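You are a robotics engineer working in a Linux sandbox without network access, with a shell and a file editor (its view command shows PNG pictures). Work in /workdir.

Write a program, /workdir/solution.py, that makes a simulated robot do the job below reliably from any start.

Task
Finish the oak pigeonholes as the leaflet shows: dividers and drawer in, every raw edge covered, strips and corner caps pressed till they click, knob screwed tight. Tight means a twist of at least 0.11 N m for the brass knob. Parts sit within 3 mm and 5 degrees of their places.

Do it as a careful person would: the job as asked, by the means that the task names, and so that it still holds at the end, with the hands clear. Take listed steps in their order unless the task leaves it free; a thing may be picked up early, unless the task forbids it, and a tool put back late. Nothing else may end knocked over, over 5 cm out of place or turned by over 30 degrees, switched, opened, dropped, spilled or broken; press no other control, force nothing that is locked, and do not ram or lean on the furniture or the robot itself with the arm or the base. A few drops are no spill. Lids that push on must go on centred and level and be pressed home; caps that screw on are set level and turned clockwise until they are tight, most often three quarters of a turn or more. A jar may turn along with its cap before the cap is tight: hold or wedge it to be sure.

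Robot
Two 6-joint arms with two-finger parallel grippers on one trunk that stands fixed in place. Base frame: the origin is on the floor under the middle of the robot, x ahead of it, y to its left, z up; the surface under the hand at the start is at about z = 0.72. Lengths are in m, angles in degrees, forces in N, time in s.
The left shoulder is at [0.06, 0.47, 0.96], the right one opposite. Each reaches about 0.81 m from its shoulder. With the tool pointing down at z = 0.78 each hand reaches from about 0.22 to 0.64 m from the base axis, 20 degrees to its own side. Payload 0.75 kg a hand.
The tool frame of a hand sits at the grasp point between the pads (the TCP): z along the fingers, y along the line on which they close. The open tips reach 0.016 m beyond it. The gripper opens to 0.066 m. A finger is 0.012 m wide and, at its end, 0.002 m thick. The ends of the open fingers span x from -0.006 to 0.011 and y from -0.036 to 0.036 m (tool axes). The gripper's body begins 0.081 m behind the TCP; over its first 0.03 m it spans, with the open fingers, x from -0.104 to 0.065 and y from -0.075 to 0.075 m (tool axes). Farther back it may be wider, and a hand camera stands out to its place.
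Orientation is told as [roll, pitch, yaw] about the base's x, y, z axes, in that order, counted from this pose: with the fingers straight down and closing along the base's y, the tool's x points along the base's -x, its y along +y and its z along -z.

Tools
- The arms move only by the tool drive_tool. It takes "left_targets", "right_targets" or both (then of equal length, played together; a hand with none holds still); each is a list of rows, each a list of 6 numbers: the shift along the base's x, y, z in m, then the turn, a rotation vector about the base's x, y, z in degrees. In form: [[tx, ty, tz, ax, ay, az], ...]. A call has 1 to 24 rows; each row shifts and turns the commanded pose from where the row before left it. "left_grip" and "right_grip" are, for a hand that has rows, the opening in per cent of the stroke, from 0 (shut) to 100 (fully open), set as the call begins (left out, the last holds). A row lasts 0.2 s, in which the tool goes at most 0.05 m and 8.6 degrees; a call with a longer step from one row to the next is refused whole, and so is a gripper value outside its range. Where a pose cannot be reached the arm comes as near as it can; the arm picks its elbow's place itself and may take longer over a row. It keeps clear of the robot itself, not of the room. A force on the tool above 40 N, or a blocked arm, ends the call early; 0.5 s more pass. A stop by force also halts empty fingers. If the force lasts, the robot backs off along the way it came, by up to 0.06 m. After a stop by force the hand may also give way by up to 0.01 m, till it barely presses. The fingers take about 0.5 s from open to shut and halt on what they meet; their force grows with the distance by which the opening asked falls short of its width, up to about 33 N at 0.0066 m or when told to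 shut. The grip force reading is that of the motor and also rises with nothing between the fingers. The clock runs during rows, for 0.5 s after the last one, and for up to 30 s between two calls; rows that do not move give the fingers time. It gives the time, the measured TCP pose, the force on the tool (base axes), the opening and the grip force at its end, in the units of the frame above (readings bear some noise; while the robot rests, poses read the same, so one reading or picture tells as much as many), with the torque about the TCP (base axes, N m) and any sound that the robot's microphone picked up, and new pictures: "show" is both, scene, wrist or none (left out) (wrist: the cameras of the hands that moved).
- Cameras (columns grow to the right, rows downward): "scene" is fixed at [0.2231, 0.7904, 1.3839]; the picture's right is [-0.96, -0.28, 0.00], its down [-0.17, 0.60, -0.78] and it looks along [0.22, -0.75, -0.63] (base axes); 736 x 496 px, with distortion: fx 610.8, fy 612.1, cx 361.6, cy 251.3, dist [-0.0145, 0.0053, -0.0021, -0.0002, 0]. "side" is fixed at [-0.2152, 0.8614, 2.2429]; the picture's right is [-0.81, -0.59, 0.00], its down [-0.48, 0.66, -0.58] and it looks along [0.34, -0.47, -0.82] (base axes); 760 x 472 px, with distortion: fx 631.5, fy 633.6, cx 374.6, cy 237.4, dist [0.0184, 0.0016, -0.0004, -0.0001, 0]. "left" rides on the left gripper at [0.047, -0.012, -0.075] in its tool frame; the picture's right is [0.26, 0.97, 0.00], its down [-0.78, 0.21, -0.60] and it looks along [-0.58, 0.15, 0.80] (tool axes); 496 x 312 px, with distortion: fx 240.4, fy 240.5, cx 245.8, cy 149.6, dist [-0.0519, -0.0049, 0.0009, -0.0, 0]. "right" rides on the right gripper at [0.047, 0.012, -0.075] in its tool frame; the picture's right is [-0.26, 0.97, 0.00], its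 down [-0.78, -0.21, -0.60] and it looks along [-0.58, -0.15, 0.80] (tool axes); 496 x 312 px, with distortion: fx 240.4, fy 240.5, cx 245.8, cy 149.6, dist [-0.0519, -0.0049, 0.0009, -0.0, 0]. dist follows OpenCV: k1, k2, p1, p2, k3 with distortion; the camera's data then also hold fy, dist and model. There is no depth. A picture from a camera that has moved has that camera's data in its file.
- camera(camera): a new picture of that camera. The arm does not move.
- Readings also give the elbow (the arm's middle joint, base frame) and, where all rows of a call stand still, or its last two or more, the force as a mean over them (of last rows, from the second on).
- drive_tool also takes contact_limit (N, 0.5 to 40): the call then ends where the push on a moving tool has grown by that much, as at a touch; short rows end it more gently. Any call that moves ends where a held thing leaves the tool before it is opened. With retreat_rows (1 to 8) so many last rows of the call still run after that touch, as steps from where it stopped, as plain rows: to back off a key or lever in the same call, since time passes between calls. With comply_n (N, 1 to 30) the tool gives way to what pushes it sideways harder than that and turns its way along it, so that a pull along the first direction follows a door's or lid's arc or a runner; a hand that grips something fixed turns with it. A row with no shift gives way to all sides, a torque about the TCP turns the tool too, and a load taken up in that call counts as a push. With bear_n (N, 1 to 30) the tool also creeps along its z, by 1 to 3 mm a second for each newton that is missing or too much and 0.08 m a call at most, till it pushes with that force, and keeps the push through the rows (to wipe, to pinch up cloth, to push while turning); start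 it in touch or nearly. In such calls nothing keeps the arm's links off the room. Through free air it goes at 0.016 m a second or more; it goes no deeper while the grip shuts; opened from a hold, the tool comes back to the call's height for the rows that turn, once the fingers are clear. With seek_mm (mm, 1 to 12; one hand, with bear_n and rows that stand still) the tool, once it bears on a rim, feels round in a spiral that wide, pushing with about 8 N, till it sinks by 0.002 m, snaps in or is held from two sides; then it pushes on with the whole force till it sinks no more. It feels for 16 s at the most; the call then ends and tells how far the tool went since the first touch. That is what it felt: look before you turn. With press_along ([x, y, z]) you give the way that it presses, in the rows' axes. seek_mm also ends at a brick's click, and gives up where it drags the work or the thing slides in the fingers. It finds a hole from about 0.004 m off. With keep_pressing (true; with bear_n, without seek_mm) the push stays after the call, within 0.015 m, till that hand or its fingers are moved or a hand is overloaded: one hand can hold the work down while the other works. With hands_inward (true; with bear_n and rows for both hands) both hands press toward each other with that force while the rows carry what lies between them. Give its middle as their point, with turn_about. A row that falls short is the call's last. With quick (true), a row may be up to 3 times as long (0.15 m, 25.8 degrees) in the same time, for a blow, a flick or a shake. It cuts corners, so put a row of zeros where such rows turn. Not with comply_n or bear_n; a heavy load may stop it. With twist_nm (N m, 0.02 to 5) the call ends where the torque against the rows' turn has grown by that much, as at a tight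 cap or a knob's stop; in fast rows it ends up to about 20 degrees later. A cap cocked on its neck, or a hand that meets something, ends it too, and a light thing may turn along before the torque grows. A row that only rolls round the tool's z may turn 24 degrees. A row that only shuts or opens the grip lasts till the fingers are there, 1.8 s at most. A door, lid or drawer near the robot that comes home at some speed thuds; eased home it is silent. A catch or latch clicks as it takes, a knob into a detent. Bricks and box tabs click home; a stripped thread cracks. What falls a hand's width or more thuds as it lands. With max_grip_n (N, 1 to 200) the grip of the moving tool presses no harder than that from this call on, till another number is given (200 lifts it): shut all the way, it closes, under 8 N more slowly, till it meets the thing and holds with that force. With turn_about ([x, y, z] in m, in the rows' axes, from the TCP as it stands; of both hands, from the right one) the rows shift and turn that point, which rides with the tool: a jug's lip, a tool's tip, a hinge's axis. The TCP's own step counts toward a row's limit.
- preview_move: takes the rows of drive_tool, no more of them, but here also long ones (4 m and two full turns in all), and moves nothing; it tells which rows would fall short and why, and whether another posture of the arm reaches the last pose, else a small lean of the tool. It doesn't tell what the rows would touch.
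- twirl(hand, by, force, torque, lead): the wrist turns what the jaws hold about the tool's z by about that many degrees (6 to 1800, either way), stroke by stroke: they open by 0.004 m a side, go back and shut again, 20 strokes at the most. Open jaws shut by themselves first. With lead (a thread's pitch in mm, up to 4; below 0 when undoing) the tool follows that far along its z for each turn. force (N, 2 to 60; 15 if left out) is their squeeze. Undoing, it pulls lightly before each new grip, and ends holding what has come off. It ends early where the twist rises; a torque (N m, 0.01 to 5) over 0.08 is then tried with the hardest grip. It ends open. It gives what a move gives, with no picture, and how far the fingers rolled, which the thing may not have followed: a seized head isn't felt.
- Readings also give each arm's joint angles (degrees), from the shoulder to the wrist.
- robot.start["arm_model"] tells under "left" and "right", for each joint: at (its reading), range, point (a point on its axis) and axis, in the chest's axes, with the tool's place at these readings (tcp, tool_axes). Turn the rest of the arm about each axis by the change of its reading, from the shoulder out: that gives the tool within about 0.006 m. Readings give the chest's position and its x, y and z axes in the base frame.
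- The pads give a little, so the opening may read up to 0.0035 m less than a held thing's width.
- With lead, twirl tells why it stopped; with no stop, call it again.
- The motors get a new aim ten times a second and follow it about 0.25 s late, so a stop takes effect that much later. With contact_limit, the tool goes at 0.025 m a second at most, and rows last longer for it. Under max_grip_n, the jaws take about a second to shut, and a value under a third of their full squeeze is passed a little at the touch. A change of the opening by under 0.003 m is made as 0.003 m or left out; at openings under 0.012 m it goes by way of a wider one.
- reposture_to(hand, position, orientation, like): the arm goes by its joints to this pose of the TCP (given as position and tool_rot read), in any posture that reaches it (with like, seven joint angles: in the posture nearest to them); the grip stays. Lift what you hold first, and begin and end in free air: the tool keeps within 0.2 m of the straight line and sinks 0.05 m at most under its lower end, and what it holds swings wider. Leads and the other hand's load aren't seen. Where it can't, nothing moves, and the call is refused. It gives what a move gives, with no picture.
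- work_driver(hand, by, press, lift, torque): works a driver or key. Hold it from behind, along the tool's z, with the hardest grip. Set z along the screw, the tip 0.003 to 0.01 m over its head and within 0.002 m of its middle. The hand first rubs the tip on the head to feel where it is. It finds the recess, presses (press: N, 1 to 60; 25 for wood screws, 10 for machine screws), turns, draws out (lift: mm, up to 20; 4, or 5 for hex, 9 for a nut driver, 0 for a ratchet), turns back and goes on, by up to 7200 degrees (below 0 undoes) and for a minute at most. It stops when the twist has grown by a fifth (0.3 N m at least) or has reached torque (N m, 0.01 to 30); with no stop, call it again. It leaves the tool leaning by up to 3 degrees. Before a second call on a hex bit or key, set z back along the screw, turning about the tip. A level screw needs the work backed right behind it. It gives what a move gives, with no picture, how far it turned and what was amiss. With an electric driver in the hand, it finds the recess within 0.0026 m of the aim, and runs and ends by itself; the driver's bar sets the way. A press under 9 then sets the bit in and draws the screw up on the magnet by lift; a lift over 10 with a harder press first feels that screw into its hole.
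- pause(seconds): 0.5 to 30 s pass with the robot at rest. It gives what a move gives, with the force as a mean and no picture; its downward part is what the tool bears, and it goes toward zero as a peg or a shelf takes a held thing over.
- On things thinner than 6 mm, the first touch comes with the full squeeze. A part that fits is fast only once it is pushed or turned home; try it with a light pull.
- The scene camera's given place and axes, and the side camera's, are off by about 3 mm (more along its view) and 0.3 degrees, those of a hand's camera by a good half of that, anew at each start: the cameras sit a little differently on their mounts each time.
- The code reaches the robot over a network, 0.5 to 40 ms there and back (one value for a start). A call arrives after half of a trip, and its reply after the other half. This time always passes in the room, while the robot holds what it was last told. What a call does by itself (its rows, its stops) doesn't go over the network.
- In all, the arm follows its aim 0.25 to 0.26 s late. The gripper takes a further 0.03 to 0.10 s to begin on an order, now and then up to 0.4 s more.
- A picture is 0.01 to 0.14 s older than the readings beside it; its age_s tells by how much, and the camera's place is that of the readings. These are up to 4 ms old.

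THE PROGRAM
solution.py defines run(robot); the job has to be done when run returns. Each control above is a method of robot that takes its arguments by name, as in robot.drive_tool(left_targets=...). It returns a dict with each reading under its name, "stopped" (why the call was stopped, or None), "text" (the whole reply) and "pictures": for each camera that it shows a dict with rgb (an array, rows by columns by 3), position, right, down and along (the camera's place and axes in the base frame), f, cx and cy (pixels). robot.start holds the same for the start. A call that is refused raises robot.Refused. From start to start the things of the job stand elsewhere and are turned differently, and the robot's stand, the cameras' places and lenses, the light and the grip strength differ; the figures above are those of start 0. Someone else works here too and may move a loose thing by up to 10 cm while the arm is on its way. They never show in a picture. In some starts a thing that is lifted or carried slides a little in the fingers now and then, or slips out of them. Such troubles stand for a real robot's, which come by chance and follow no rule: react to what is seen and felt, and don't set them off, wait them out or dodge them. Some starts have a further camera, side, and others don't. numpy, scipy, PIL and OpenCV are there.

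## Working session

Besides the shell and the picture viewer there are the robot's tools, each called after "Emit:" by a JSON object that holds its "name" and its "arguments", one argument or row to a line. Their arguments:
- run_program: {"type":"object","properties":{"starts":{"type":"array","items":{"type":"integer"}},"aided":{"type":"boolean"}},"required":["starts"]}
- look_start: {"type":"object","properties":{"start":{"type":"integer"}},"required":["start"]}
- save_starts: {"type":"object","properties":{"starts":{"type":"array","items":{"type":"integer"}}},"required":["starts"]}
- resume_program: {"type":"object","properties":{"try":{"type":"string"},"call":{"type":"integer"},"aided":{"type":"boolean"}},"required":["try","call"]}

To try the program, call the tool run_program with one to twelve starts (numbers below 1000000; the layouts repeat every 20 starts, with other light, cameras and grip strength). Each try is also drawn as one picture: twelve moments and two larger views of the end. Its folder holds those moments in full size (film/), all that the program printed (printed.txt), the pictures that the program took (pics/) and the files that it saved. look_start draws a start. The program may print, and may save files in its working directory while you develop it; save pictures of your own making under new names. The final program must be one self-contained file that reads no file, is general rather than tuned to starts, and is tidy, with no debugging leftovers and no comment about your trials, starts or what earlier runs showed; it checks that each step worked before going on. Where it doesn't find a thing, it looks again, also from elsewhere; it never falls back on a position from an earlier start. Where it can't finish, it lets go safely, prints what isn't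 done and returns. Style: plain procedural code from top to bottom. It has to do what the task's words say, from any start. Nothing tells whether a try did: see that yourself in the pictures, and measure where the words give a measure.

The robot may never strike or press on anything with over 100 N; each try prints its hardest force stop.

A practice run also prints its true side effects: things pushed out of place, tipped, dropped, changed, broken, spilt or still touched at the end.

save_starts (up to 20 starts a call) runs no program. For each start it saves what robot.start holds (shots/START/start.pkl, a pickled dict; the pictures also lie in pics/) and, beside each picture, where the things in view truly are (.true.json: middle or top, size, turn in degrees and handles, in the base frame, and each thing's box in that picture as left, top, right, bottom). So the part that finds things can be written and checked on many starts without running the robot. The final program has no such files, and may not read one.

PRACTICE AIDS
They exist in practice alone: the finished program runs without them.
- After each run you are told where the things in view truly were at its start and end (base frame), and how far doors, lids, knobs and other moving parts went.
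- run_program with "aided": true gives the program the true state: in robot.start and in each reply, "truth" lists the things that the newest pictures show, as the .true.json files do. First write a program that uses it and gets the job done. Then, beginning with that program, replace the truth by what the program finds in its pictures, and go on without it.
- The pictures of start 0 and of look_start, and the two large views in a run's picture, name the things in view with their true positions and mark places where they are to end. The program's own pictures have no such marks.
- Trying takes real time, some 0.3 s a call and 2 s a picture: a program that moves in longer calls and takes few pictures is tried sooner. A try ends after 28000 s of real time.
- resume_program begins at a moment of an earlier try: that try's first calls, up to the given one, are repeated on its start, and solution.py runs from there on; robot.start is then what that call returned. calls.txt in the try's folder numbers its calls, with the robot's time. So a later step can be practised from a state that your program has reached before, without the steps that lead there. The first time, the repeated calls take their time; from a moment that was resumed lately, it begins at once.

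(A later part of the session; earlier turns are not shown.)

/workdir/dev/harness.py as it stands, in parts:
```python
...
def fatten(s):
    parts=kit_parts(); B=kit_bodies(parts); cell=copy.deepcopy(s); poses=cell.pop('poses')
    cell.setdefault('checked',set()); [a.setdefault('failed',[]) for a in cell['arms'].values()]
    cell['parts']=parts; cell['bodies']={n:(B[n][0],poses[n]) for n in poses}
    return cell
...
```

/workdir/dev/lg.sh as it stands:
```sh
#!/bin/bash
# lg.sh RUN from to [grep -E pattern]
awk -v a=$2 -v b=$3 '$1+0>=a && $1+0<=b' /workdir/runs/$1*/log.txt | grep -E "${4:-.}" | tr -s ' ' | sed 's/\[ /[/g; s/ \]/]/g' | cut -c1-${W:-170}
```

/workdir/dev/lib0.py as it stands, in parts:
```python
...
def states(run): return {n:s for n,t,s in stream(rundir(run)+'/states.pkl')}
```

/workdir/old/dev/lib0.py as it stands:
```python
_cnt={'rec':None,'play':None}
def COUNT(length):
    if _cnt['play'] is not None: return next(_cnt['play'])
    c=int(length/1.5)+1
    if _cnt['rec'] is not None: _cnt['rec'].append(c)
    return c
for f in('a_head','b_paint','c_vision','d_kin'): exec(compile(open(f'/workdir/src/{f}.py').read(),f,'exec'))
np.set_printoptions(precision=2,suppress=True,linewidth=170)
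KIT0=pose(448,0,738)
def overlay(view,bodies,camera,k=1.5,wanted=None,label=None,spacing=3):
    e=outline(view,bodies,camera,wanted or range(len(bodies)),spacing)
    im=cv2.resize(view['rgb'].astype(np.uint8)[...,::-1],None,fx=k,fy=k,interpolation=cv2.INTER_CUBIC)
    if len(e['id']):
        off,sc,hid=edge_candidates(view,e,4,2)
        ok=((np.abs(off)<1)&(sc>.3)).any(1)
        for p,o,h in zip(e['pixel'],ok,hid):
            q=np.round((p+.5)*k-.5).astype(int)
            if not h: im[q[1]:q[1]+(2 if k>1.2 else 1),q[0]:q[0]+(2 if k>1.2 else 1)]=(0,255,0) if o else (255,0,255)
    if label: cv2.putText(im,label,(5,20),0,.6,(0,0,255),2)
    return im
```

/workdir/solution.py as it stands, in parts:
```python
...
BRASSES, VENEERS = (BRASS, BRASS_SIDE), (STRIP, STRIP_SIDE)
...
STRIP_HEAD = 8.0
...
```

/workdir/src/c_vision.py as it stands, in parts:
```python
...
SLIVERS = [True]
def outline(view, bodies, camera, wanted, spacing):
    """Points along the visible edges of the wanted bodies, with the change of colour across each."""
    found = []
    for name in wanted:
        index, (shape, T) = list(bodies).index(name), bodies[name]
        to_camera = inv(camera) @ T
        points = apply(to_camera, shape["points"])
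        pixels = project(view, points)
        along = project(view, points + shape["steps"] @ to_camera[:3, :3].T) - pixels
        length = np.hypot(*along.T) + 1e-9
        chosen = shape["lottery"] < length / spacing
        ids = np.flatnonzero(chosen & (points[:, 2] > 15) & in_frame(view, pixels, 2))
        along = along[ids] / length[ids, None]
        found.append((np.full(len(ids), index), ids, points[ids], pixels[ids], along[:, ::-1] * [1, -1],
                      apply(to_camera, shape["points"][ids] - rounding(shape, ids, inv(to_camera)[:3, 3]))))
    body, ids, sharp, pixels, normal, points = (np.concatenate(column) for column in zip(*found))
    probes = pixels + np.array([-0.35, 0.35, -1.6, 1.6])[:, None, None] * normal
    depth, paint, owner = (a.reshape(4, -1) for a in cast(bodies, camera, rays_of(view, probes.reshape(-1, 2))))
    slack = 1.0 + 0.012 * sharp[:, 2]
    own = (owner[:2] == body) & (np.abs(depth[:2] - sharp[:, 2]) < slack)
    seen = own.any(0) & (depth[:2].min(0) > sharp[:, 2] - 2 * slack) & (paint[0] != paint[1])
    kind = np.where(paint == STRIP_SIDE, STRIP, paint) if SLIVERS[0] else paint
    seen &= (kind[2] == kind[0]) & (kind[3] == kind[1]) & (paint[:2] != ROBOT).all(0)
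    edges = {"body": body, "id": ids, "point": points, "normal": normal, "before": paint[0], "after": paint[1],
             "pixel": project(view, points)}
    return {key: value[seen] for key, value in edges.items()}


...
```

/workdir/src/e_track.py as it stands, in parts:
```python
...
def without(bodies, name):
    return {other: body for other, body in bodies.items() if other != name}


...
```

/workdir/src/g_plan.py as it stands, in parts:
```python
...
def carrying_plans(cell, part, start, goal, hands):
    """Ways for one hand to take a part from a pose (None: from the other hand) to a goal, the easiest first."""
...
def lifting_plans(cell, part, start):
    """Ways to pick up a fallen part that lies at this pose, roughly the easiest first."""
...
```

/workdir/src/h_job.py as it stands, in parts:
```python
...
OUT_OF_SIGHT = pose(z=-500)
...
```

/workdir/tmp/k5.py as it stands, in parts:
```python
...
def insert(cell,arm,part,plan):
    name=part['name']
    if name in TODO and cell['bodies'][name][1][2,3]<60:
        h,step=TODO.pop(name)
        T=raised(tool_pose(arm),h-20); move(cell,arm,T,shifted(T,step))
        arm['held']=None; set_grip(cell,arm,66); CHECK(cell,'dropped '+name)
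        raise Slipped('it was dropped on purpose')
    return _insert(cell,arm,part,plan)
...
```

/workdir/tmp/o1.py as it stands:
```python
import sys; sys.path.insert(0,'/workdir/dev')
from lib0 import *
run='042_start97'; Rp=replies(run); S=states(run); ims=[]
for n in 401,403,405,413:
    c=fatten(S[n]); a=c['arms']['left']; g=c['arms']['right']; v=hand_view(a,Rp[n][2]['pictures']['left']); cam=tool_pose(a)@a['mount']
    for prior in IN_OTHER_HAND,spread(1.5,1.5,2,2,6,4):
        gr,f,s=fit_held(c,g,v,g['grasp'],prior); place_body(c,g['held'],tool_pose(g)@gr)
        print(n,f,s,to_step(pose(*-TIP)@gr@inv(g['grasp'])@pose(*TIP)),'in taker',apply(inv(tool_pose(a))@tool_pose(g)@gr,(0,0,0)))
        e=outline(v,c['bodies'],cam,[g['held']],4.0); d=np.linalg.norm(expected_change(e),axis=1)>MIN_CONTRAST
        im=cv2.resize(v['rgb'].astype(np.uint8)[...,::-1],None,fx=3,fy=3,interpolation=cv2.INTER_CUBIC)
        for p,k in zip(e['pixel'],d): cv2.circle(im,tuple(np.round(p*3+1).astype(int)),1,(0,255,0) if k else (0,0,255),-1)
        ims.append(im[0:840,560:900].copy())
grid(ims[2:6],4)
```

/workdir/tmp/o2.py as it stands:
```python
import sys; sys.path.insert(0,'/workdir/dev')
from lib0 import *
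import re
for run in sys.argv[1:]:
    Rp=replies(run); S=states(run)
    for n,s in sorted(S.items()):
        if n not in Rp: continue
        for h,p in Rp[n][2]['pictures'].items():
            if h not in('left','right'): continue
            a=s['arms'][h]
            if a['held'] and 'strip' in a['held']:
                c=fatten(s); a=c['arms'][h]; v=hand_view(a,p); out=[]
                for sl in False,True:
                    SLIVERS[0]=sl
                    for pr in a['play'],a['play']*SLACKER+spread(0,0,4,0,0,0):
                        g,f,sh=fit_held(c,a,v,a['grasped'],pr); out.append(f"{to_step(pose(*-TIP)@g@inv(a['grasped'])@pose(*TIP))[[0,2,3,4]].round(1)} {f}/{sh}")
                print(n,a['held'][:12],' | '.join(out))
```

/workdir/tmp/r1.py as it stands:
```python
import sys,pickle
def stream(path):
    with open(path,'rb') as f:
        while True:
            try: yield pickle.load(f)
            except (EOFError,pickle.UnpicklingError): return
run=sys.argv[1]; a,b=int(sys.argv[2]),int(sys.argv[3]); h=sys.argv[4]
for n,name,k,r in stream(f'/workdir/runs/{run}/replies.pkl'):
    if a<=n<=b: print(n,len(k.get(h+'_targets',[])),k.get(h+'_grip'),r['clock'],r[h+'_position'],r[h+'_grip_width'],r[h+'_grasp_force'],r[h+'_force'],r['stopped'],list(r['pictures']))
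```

View /workdir/tmp/m.png

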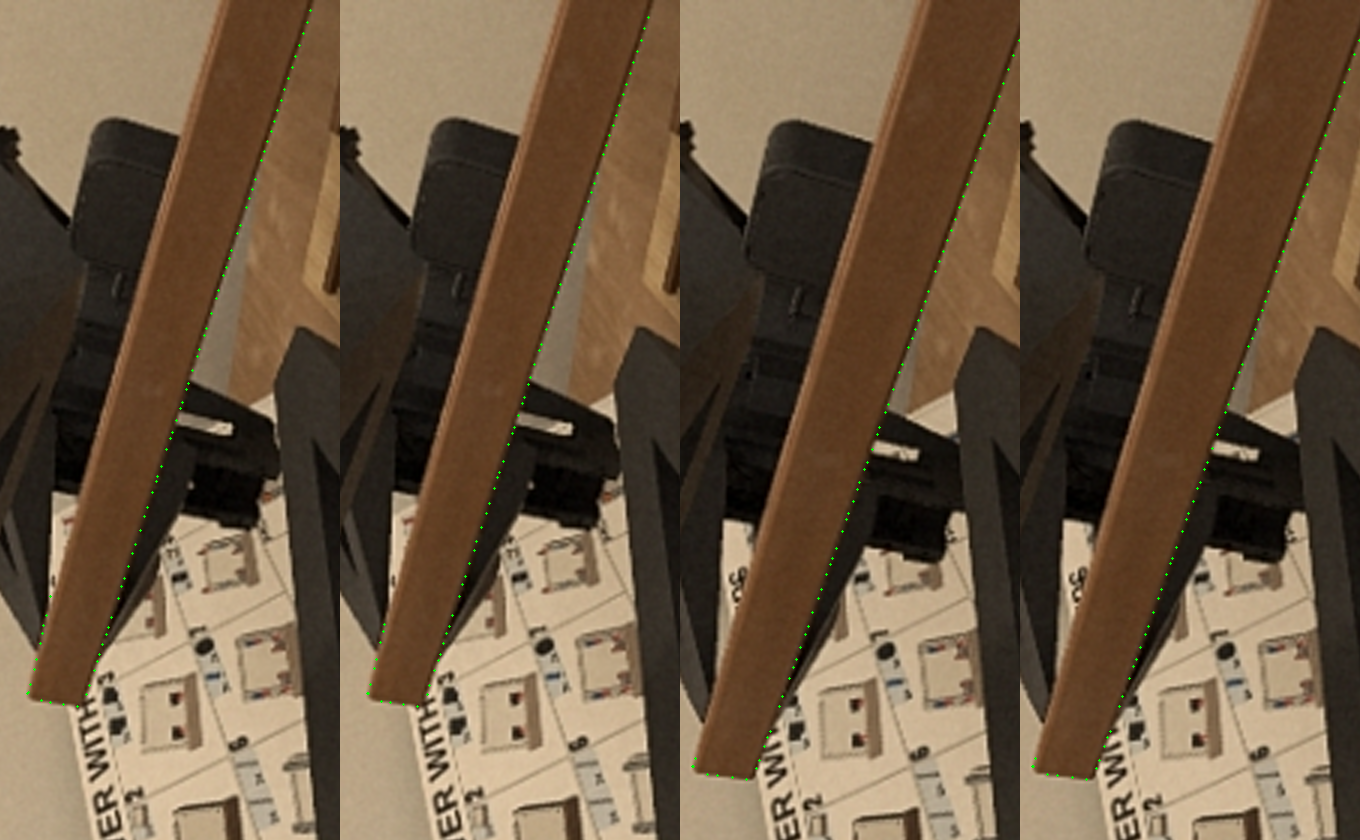

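```bash
cd /workdir; python3 - <<'E'
p='src/c_vision.py'; s=open(p).read()
s=s.replace('''    slack = 1.0 + 0.012 * sharp[:, 2]
''','''    slack = 1.0 + 0.012 * sharp[:, 2] + STRIP_HEAD * np.isin(paint[:2], VENEERS).any(0) * SLIVERS[0]
''')
open(p,'w').write(s)
E
python3 tmp/o1.py; OMP_NUM_THREADS=1 python3 tmp/o2.py 041_start80 | tr -s ' '
```

```text
401 57 83 [ 1.37 -0.17  0.6   0.02 -3.19 -0.68] in taker [ 2.69 -0.81 82.03]
401 137 154 [  0.08   0.74  -2.2    2.66 -25.07  -4.91] in taker [ -2.     5.23 129.17]
403 67 89 [ 1.07 -0.56  0.72  0.19 -2.39  0.08] in taker [ 3.01 -1.25 36.65]
403 85 110 [  0.03   0.14  -1.75   1.26 -15.74  -3.08] in taker [ 3.08  3.92 66.26]
405 76 100 [ 0.24  0.21 -0.24  0.25 -3.31 -0.22] in taker [ 2.43 -0.48 17.68]
405 98 122 [ -0.39   1.    -2.74   1.05 -13.87  -3.18] in taker [ 2.61  4.75 41.52]
413 66 89 [ 0.59  0.21  0.28  0.17 -2.52 -0.01] in taker [ 3.72 -0.18 38.66]
413 84 107 [ -0.35   0.9   -2.1    1.14 -14.91  -2.91] in taker [ 4.05  4.73 66.11]
325 far strip [ 0.7 0.5 0.1 -0.1] 52/53 | [ 0.1 1.4 0. -0. ] 53/54 | [ 0.8 0.6 0.3 -0.1] 63/64 | [0. 1.5 0.1 0. ] 62/63
327 far strip [ 0.6 0.4 0. -0. ] 52/54 | [ 0.1 1.2 -0. -0. ] 52/55 | [ 0.7 0.5 0.1 -0. ] 62/64 | [ 0.1 1.3 -0. -0. ] 60/63
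362 near strip [-0.1 -0.2 -0.1 -0.1] 40/60 | [-0. -1.3 -0. -0.3] 45/58 | [-0. -0.1 -0.1 0. ] 57/80 | [-0.2 -0.8 0.3 -0.4] 66/80
364 near strip [-0.2 -0.4 -0.3 -0.3] 39/54 | [-0. -1.3 0. -0.3] 42/54 | [-0.2 -0.3 -0.1 -0.3] 67/88 | [-0.2 -0.5 0.2 -0.5] 73/89
399 right wall s [-0.1 -0. 0.2 -0.1] 58/59 | [-0.2 0.5 0. -0.4] 59/61 | [-0.3 0.2 0.9 -0.1] 81/90 | [-0.6 1. 0.4 -0.5] 79/92
401 right wall s [-0.2 -0.1 0.1 -0.1] 47/50 | [-0.2 0.3 0. -0.3] 49/52 | [-0.2 0.1 0.6 -0.1] 65/71 | [-0.3 0.6 0. -0.5] 70/76
429 left wall st [-0.1 -0. 0. -0.1] 18/50 | [-0.1 -2.4 -0.2 0.7] 29/57 | [-0. 0. -0.1 -0.1] 28/60 | [-0.1 -2.4 -0.1 0.7] 32/59
431 left wall st [-0. 0. -0.2 -0.1] 30/49 | [ 0. 1.9 -0.1 -0.9] 46/56 | [ 0.7 0.6 0.3 -0.5] 42/59 | [ 0.1 1.8 -0.1 -0.9] 50/60
455 left wall st [-0.2 -0.1 -0.1 -0.2] 52/67 | [-0.1 1.4 -0.1 -1.3] 61/67 | [-0.2 -0. -0.1 -0.2] 52/68 | [-0.1 1.5 -0.1 -1.3] 61/67
457 left wall st [-0.3 -0.3 0. -0.1] 18/61 | [-0.1 -1.2 -0. 0.1] 19/61 | [-0.3 -0.3 0. -0.1] 18/61 | [-0.1 -1.2 -0. 0.1] 19/61
486 left upright [ 0. 0. 0. -0.] 28/51 | [ 0. 2.5 -0.3 -0.9] 43/56 | [ 0.6 0.6 0.9 -0.4] 40/60 | [ 0. 2.5 -0.2 -0.9] 46/61
488 left upright [ 0.1 0.1 -0.1 -0. ] 38/50 | [ 0.1 2. -0. -0.8] 51/54 | [ 0.7 0.7 0.7 -0.4] 56/61 | [ 0.1 2. 0. -0.8] 57/61
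513 right uprigh [-0.1 -0.2 -0.3 -0. ] 25/45 | [ 0.1 -1.5 -0.1 0.6] 25/43 | [-0.1 -0.2 -0.2 -0. ] 40/64 | [ 0. -1.9 -0.1 0.9] 39/61
515 right uprigh [-0.1 -0. 0.2 -0.1] 26/27 | [-0.1 0.5 0. -0.4] 25/26 | [-0.1 0.2 1. -0.2] 44/49 | [-0.1 1.1 0.1 -0.7] 47/50
543 right divide [ 0.2 -0. 0.2 -0. ] 33/58 | [-1. 0.9 0.1 0.3] 41/62 | [ 0.2 0. 0.5 -0. ] 36/65 | [-1. 1. 0.2 0.2] 42/64
545 right divide [ 0. 0.1 0.5 -0. ] 31/33 | [-0.2 0.8 0.2 -0.6] 39/41 | [ 0. 0.1 0.8 -0. ] 41/43 | [-0.2 0.8 0.2 -0.6] 41/43
572 left divider [-0.6 -0.2 0.7 -0.1] 31/43 | [-0.9 0.5 0.5 -0.8] 37/48 | [-0.6 -0.1 0.8 -0.1] 37/60 | [-1. 0.8 0.7 -1. ] 39/59
574 left divider [-0.7 -0.2 0.6 -0.1] 23/34 | [-1. 0.6 0.4 -1. ] 29/40 | [-0.7 -0.1 1.3 -0.1] 30/51 | [-1. 0.9 0.6 -1.1] 33/51
598 left divider [-0.2 -0.1 -0.6 -0.1] 30/61 | [-0.3 1.1 -0.6 -1.4] 45/61 | [-0.2 -0.1 -0.6 -0.1] 30/61 | [-0.3 1.1 -0.6 -1.4] 45/61
600 left divider [-0.3 -0.1 -0.4 -0.1] 37/53 | [-0.1 -0. -0.2 -0.6] 39/52 | [-0.3 -0.1 -0.4 -0.1] 37/53 | [-0.1 -0. -0.2 -0.6] 39/52
653 middle divid [-0.7 0.2 0.8 0. ] 38/52 | [-0.9 1.2 0.4 -0.7] 39/55 | [-0.7 0.1 0.7 0. ] 38/61 | [-1. 1.4 0.6 -0.9] 42/60
655 middle divid [-0.6 0.1 0.6 -0. ] 29/38 | [-1. 1.3 0.4 -1. ] 37/47 | [-0.7 0.2 1.3 -0.1] 38/55 | [-1. 1.3 0.5 -1. ] 38/53
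```

View /workdir/tmp/m.png

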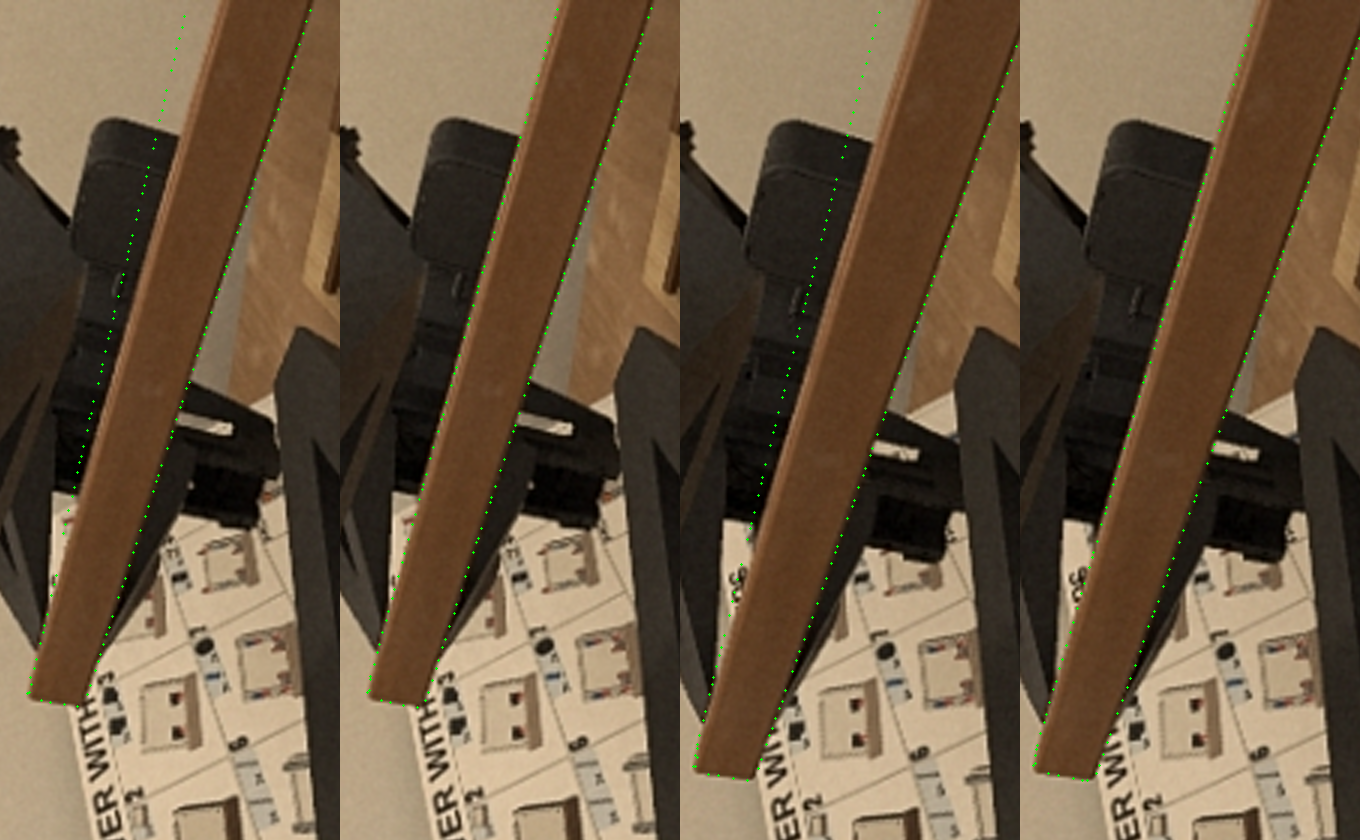

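```bash
cd /workdir; grep -nE "CHECK (failed|found|staged|dropped)|TROUBLE|PLAN|LAY|fallen|meet|taken|offered" runs/042_start98/log.txt | cut -d: -f2- | awk '$1>=700 && $1<980' | tr -s ' ' | cut -c1-200; cat > tmp/o3.py <<'E'
import sys; sys.path.insert(0,'/workdir/dev')
from lib0 import *
S=states('042_start98'); c=fatten(S[976]); part=c['parts']['right upright strip']; T=c['bodies'][part['name']][1]
print(part['home'][:3,3],c['fitted'])
for h in 'left','right':
    ps=list(islice(carrying_plans(c,part,None,part['home'],[h]),30)); print(h,[(p['dev'],round(p['cost'],1)) for p in ps[:6]],len(ps))
L=list(islice(lifting_plans(c,part,T),60)); print([(p['dev'],round(p['cost'],1)) for p in L[:20]],len(L))
for n,p in c['parts'].items():
    if p['kind']=='strip':
        c2=dict(c); c2['bodies']=without(c['bodies'],n)|{n:(p['shape'],OUT_OF_SIGHT)}
        print(n,[(h,[round(q['cost'],1) for q in islice(carrying_plans(c2,p,None,p['home'],[h]),1)]) for h in('left','right')])
S=states('042_start97'); a=fatten(S[425])['arms']['right']; print(a['joints'],a['geometry']['range'].T)
E
python3 tmp/o3.py
```

```text
700 fallen right upright strip [ -62.78 -333.53 13.85] [ -0.15 0.01 -10.18] 0.6 8
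700 == CHECK found right upright strip clock 1344.8 real 2844 cpu 207
700 PLAN right upright strip ('right', 0, 0, 36, -2.6) 3.71 None None
709 LAY DOWN right upright strip [ 90. -480. -4. 0. 0. 0.]
740 fallen right upright strip [ 88.68 -479.74 -18.29] [-179.24 0.02 -178.03] 0.28 8
740 == CHECK found right upright strip clock 1471.9 real 3022 cpu 251
740 == CHECK staged right upright strip clock 1471.9 real 3022 cpu 251
740 PLAN right upright strip ('right', 0, 0, -36, 3.8) 3.31 None None
748 LAY DOWN right upright strip [ 90. -480. -18. -0. -180. 0.]
779 fallen right upright strip [ 89.66 -480.11 -18.31] [ 0.08 0.02 178.16] 0.28 7
779 == CHECK found right upright strip clock 1595.8 real 3187 cpu 289
779 == CHECK staged right upright strip clock 1595.8 real 3187 cpu 289
779 PLAN right upright strip ('right', 180, 0, 36, 3.8) 3.31 None None
788 LAY DOWN right upright strip [ 90. -480. -18. -180. -0. -0.]
819 fallen right upright strip [ 89.75 -480.71 -18.29] [ 0.08 -0.03 178.12] 0.3 8
819 == CHECK found right upright strip clock 1720.2 real 3361 cpu 331
819 == CHECK staged right upright strip clock 1720.2 real 3361 cpu 331
819 PLAN right upright strip ('right', 180, 0, 36, 3.8) 3.31 None None
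828 LAY DOWN right upright strip [ 90. -480. -18. -180. -0. -0.]
859 fallen right upright strip [ 88.04 -481.37 -18.24] [ 179.88 0. -177.43] 0.31 8
859 == CHECK found right upright strip clock 1844.2 real 3536 cpu 373
859 == CHECK staged right upright strip clock 1844.2 real 3536 cpu 373
859 PLAN right upright strip ('right', 0, 0, -36, 3.8) 3.32 None None
867 LAY DOWN right upright strip [ 90. -480. -18. -0. -180. 0.]
898 fallen right upright strip [ 90.62 -481.09 -18.25] [ 179.98 0.03 -177.94] 0.28 8
898 == CHECK found right upright strip clock 1969.2 real 3692 cpu 415
898 == CHECK staged right upright strip clock 1969.2 real 3692 cpu 415
898 PLAN right upright strip ('right', 0, 0, -36, 3.8) 3.31 None None
906 LAY DOWN right upright strip [ 90. -480. -18. -0. -180. 0.]
937 fallen right upright strip [ 90.26 -480.67 -18.33] [ -0.25 -0.01 178.2 ] 0.31 8
937 == CHECK found right upright strip clock 2093.2 real 3853 cpu 454
937 == CHECK staged right upright strip clock 2093.2 real 3853 cpu 454
937 PLAN right upright strip ('right', 180, 0, 36, 3.8) 3.31 None None
945 LAY DOWN right upright strip [ 90. -480. -18. -180. -0. -0.]
976 fallen right upright strip [ 90.23 -481.58 -18.23] [ 179.85 0.02 -177.46] 0.28 8
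976 == CHECK found right upright strip clock 2216.5 real 4006 cpu 491
976 == CHECK staged right upright strip clock 2216.5 real 4006 cpu 491
976 PLAN right upright strip ('right', 0, 0, -36, 3.8) 3.32 None None
[  0.  -47.5  98. ] ['left upright', 'right upright', 'middle divider', 'right divider', 'left divider', 'far right cap', 'far left cap', 'near left cap', 'near right cap', 'far strip', 'near strip', 'right wall strip', 'left wall strip', 'left upright strip']
left [] 0
right [(('right', 6.4, 0, 10, 0, 0), np.float64(0.3)), (('right', 6.4, 180, 10, 0, 180), np.float64(0.3)), (('right', 6.4, 0, 5, -7, 0), np.float64(0.3)), (('right', 6.4, 180, 5, -7, 180), np.float64(0.3)), (('right', 6.4, 0, 5, 0, 0), np.float64(0.3)), (('right', 6.4, 180, 5, 0, 180), np.float64(0.3))] 30
[(('right', 0, 0, -36, 3.8), np.float64(3.3)), (('right', 0, 0, 36, 3.8), np.float64(3.3)), (('right', 0, 0, -36, 2), np.float64(1.4)), (('right', 0, 0, 36, 2), np.float64(1.4)), (('right', 0, 15, 36, 2), np.float64(1.7)), (('right', 0, -15, -36, 2), np.float64(1.7)), (('right', 0, -15, 36, 2), np.float64(1.7)), (('right', 0, 0, -36, 0), np.float64(1.8)), (('right', 0, 0, 36, 0), np.float64(1.8)), (('right', 0, 0, 74, 3.8), np.float64(4.1)), (('right', 0, 0, -74, 3.8), np.float64(4.1)), (('right', 0, 15, 36, 0), np.float64(2.1)), (('right', 0, -15, -36, 0), np.float64(2.1)), (('right', 0, -15, 36, 0), np.float64(2.1)), (('right', 0, 0, 74, 2), np.float64(2.2)), (('right', 0, 0, -74, 2), np.float64(2.2)), (('right', 0, -15, -74, 2), np.float64(2.4)), (('right', 0, 15, 74, 2), np.float64(2.4)), (('right', 0, -15, 74, 2), np.float64(2.4)), (('right', 0, 0, 74, 0), np.float64(2.6))] 50
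far strip [('left', []), ('right', [np.float64(4.2)])]
near strip [('left', [np.float64(0.2)]), ('right', [np.float64(0.1)])]
right wall strip [('left', []), ('right', [np.float64(0.1)])]
left wall strip [('left', [np.float64(0.1)]), ('right', [])]
left upright strip [('left', [np.float64(0.6)]), ('right', [np.float64(2.2)])]
right upright strip [('left', []), ('right', [np.float64(0.3)])]
right divider strip [('left', []), ('right', [np.float64(0.2)])]
left divider strip [('left', [np.float64(0.4)]), ('right', [])]
middle divider strip [('left', [np.float64(0.6)]), ('right', [np.float64(0.3)])]
[ -4.03  24.87 128.42  -2.37  11.59  -1.91] [[-175. -104.    2. -175. -105. -175.]
 [ 175.   70.  178.  175.  126.  175.]]
```

```bash
cd /workdir; cat runs/042_start93/printed.txt | cut -c1-200; grep -nE "CHECK (failed|found|staged|dropped)|TROUBLE|\*\*\*.*stopped|PLAN|LAY|fallen|meet|taken|offered" runs/042_start93/log.txt | cut -d: -f2- | awk '$1>=380 && $1<640' | tr -s ' ' | cut -c1-200 | head -70; for r in 90 91 92 95 96 99 100; do echo "-- $r"; grep -v "on purpose" runs/042_start$r/printed.txt | cut -c1-160; done
```

```text
Looking for the near strip afresh, as it was dropped on purpose.
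Looking for the near strip afresh, as the left hand was stopped: stopped in row 2 (left hand): the force on the tool passed its limit at 45 N (the readings are from after the stop); the commanded pose
Looking for the near strip afresh, as the near strip slipped out of the right hand.
Trying anew, as the near strip sits askew in the fingers.
Looking for the right upright strip afresh, as it was dropped on purpose.
Trying anew, as the right upright strip sits askew in the fingers.
Trying anew, as the right upright strip sits askew in the fingers.
Looking for the knob afresh, as it was dropped on purpose.
The pigeonholes are finished.
395 fallen near strip [ -14.7 -188.97 7.48] [ 1.01 -0. 98.46] 0.6 7
395 == CHECK found near strip clock 692.1 real 1691 cpu 116
395 PLAN near strip ('right', 270, 0, -36, -2.6) 2.46 ('left', 6.4, 0, 10, 0, 180) True
406 meet 1.41 [-60. 0. 290. -89.39 52.62 143.22]
411 offered [ 0.01 0.09 1.18 -0.04 0.03 0. ] 34 42
413 offered [-0.09 -0.06 -0.05 -0.06 0.11 0.15] 38 44
418 taken over 14.9 [-0.89 0.76 -1.12 0.21 0.21 -0.38]
449 *** drive_tool ['stopped in row 2 (left hand): the force on the tool passed its limit at 45 N (the readings are from after the stop); the commanded pose is now the measured one']
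449 TROUBLE the left hand was stopped: stopped in row 2 (left hand): the force on the tool passed its limit at 45 N (the readings are from after the stop); the commanded pose is now the measured one
475 fallen near strip [-110.29 -0.01 99.53] [ 90.67 0.45 -41.75] 0.26 8
475 == CHECK found near strip clock 896.9 real 2046 cpu 182
475 PLAN near strip ('right', 6.4, 0, 0, 0, 0) 0.08 ('right', 6.4, 0, 0, 0, 0) True
505 *** drive_tool ['stopped in row 4 (right hand): the held thing left the tool; the commanded pose is now the measured one']
505 TROUBLE the near strip slipped out of the right hand
524 fallen near strip [-151.42 -5.46 10.88] [-91.04 -0.15 -60.42] 0.61 6
524 == CHECK found near strip clock 1040.3 real 2255 cpu 222
524 PLAN near strip ('right', 240, -30, 115, -2.6) 9.58 ('left', 6.4, 0, 10, 0, 180) True
537 LAY DOWN near strip [-151.42 -5.46 10.88 -46.84 47.48 -81.8 ]
564 fallen near strip [-161.77 -6.37 7.24] [ 89.27 0. -99.69] 0.57 6
564 == CHECK found near strip clock 1166.4 real 2448 cpu 269
564 == CHECK staged near strip clock 1166.4 real 2448 cpu 269
564 PLAN near strip ('left', 270, 0, 36, 3.8) 1.18 ('right', 6.4, 180, 0, 0, 180) True
577 meet 0.55 [-130. 0. 250. 7. -66.65 161.51]
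581 offered [-0.09 0.12 -1. 0.01 0.09 -0.17] 66 78
583 offered [-0.01 0.02 0.02 0.13 0.09 -0.06] 44 59
588 taken over 14.7 [-1.17 0.19 -0.06 -0.1 0.24 0. ]
612 PLAN right wall strip ('right', 6.4, 0, 0, 0, 0) 0.09 ('right', 6.4, 0, 0, 0, 0) True
639 PLAN left wall strip ('right', 6.4, 0, 35, -7, 0) 6.06 ('right', 6.4, 0, 35, -7, 0) False
-- 90
The pigeonholes are finished.
-- 91
The pigeonholes are finished.
-- 92
The pigeonholes are finished.
-- 95
Trying anew, as the right divider strip sits askew in the fingers.
The pigeonholes are finished.
-- 96
The pigeonholes are finished.
-- 99
Looking for the near left cap afresh, as the near left cap doesn't go down when pressed.
Looking for the near right cap afresh, as the near right cap slipped out of the left hand.
Trying anew, as the near strip sits askew in the fingers.
The pigeonholes are finished.
-- 100
The pigeonholes are finished.
```

```bash
cd /workdir; W=190 dev/lg.sh 042_start93 418 450; python3 tmp/r1.py 042_start93 440 450 left | cut -c1-120; sed -n 440,482p src/h_job.py
```

```text
418 taken over 14.9 [-0.89 0.76 -1.12 0.21 0.21 -0.38]
420 move right [0.59 1.11 0.05 -0.06 -0.03 -0.2]
421 move right [0.85 -0.28 2.77 -0.1 0.07 0.16]
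422 hand left [-0.13 -0.08 -0.2 -0.05 0. -0.04] 388 479 
422 held [-0.06 -0.09 -0.04 0.03 -0.05 0.58] 40 44 | far [-0.66 0.34 1.54 -0.53 -0.55 0.81] 48 56 
423 move left [-0.29 -2.14 -0.21 0.63 -0.09 -0.07]
424 hand left [-0.5 0.42 -0.01 0. 0.09 -0.13] 569 624 
424 held [-0.06 0.28 0.13 -0.55 -0.2 0.61] 33 53 | far [-0.02 0.33 0.45 -0.12 -0.38 0.59] 34 60 
425 move left [0.15 -0.71 0.73 -0.04 0.04 0.2]
426 hand left [-0.08 0.26 0.1 0.07 0.07 -0.02] 577 607 
426 held [-0.01 0.25 0. -0.07 -0.04 0.29] 28 41 | far [0.08 0.44 0.67 -0.16 -0.4 0.44] 43 55 
427 move left [-0.88 -0.65 0.33 0.15 0.09 -0.06]
428 guide [-7. -2.2 -2. 1. 1.] [-8.12 -2.73 1.23 20.14 1.87 -0.68] [-1.3, -1.3, 7.6]
429 guide [-7. 1. -3.8 1. 1.] [-8.18 -3.04 1.17 20.32 1.89 -0.36] [3.3, -1.4, 9.0]
430 guide [-7. 0.5 -5.6 1. 0.] [-3.59 -8.09 -1.57 -0.17 1.82 -0.66] [-5.2, 5.6, 5.3]
431 guide [-7. -1.2 -5.6 1. 0.] [-3.9 -4.23 -1.66 0.04 1.75 -0.92] [-5.2, 3.3, 6.0]
432 guide [2. 0.3 -5.6 0.8 0.] [1.49 -1.26 -6.73 -0.17 1.62 -0.14] [-3.2, 7.3, 2.2]
433 guide [1.5 0. -5.4 0. 0.] [1.51 -1.21 -7. 0.21 0.02 -0.1] [4.1, -5.6, 1.5]
434 guide [1. 2.3 -5.4] [1.12 -3.89 -6.74 -0.09 -0.1 0.23] [6.5, -5.7, 0.9]
435 guide [1. -2.3 -5.4] [1.47 -1.41 -6.88 0.01 -0.02 -0.93] [-6.8, 8.0, 5.2]
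435 rocked near strip 2.5 [1.47 1.4 -0.93] 6.88
436 guide [0. 0. -5.4] [0.98 -1.53 -6.75 0.02 0.03 -0.13] [3.9, -7.6, -0.6]
437 guide [0. 0. -6.] [0.89 -1.42 -6.73 0.11 0.02 -0.12] [1.4, -3.0, 13.5]
438 guide [0. 0. -6.] [0.89 -1.42 -6.73 0.11 0.02 -0.12] [0.0, -0.9, 17.9]
439 guide [0. 0. -6.] [0.7 -1.4 -7.21 0.21 0.03 -0.21] [1.4, -3.4, 23.3]
439 pressed near strip False [0.69 1.35 -0.21] 7.21
440 guide [0. 0. -7.21] [0.78 -1.32 -7.54 0.11 0.03 -0.23] [-0.9, 1.9, 8.5]
442 move left [0.38 -0.31 -0.6 0.02 -0.02 -0.07]
443 move left [-0.55 1.05 -0.3 -0.09 -0.17 -0.31]
444 hand left [-0.45 0.66 -0.06 0.1 0.02 -0.01] 398 434 
445 move left [-0.05 -0.28 4.38 -0.15 -0.14 0.01]
446 press 10 [0.23 -0.52 7.03 -0.08 -0.44 -0.16] [-3.6, 5.1, 24.8]
447 press 15 [0.23 -0.52 6.92 -0.01 -0.53 -0.54] [-1.6, 3.8, 31.5]
448 press 21 [0.33 -0.52 6.92 -0.01 -0.53 -0.54] [-1.8, 5.0, 36.4]
449 *** drive_tool ['stopped in row 2 (left hand): the force on the tool passed its limit at 45 N (the readings are from after the stop); the commanded pose is now the measured one']
449 TROUBLE the left hand was stopped: stopped in row 2 (left hand): the force on the tool passed its limit at 45 N (the readings are from after the stop); the commanded pose is now the meas
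450 move left [-0.32 1.8 -3.77 0.04 0.35 0.1]
440 2 None 807.4 [0.3521, -0.0102, 0.8473] 0.0147 32.2 [-0.9, 1.9, 8.5] None []
441 1 63.63636363636363 808.3 [0.3511, -0.0102, 0.8432] 0.0418 0.1 [-0.6, -0.5, 2.5] None []
442 4 None 809.7 [0.3513, -0.0105, 0.863] 0.0418 0.1 [1.6, 0.7, -3.1] None []
443 8 0.0 811.8 [0.356, -0.0106, 0.8749] 0.0 26.0 [0.1, 0.4, 2.2] None []
444 1 None 812.5 [0.3559, -0.0105, 0.8745] 0.0 25.7 [-0.1, -0.7, 2.3] None ['left']
445 5 None 814.7 [0.3567, -0.0114, 0.8602] 0.0 25.6 [-3.6, 5.3, 6.9] None []
446 4 None 816.0 [0.357, -0.0116, 0.8598] 0.0 25.8 [-3.6, 5.1, 24.8] None []
447 2 None 816.9 [0.357, -0.0116, 0.8597] 0.0 25.7 [-1.6, 3.8, 31.5] None []
448 2 None 817.9 [0.3571, -0.0116, 0.8597] 0.0 25.7 [-1.8, 5.0, 36.4] None []
449 2 None 818.9 [0.3577, -0.0107, 0.8603] 0.0 0.1 [-1.8, 2.7, 0.0] stopped in row 2 (left hand): the force on the tool 
450 13 None 822.0 [0.3654, 0.3191, 0.9596] 0.0 0.1 [5.2, -1.1, 0.8] None []
        if abs(off_middle(cell, part, plan)[1]) > 4.5:
            break
        if play < 2.8 and depth_in(cell, part, plan) > 3.2:
            guide(cell, arm, part, plan, (0, 0, -part["loose"]), (0, 0, -2))
            return True
    return False


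def lower(cell, arm, part, plan, goal, tries):
    """Lets the part down its hole to a depth; where it catches, it is eased up, looked at and led a little aside."""
    aside, caught = np.zeros(3), 0
    while caught < tries and depth_in(cell, part, plan) < goal - 1.5:
        depth = depth_in(cell, part, plan)
        if caught and depth > 12:
            guide(cell, arm, part, plan, (0, 0.5, -max(depth - 4, 11)), (0, 0, 1.5))
            arm["cov"][BASE, BASE] += CARCASS_PLAY
            look(cell, arm, True)
            aside = np.array([0, 0.5, 0])
        # A long panel runs truest along the side that leads.
        detour = DETOURS[(caught + (part["size"][0] > 100 and 9 < depth < 20)) % len(DETOURS)]
        detour = np.multiply(detour, min(part["size"][1] / 16, part["loose"] / 12, 1))
        miss = np.clip(off_middle(cell, part, plan) - aside, (-2, -2, -0.5), (2, 2, 0.5))
        aside = detour - 0.5 * miss * (1, 1, part["loose"] > 20)
        aim = min(depth + (6 if depth < 24 or caught else 25), goal + 0.5)
        push = 1 if depth < 9 else 2 * (caught > 2 and depth > 24)
        guide(cell, arm, part, plan, (*aside[:2], -aim, 0, 0, aside[2]), (0, 0, -push), stride=5)
        caught = caught + 1 if depth_in(cell, part, plan) < depth + 0.4 * (aim - depth) else 0
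    return caught < tries


def has_clicked(cell):
    """Whether one more catch has taken than had before the part at hand was put in."""
    return cell["clicks"] > cell["clicks before"]


def press_held(cell, arm, part, plan):
    """Presses the held part harder and harder until it clicks; tells whether it is well down in its hole."""
    for force in (8, 12, 16) if part["kind"] == "cap" else (9, 14, 20):
        if not has_clicked(cell):
            guide(cell, arm, part, plan, (0, 0, -part["travel"]), (0, 0, -force))
    depth = depth_in(cell, part, plan)
    NOTE("pressed", part["name"], has_clicked(cell), off_middle(cell, part, plan), depth)
    guide(cell, arm, part, plan, (0, 0, -max(depth, part["travel"])), (0, 0, -2))
```

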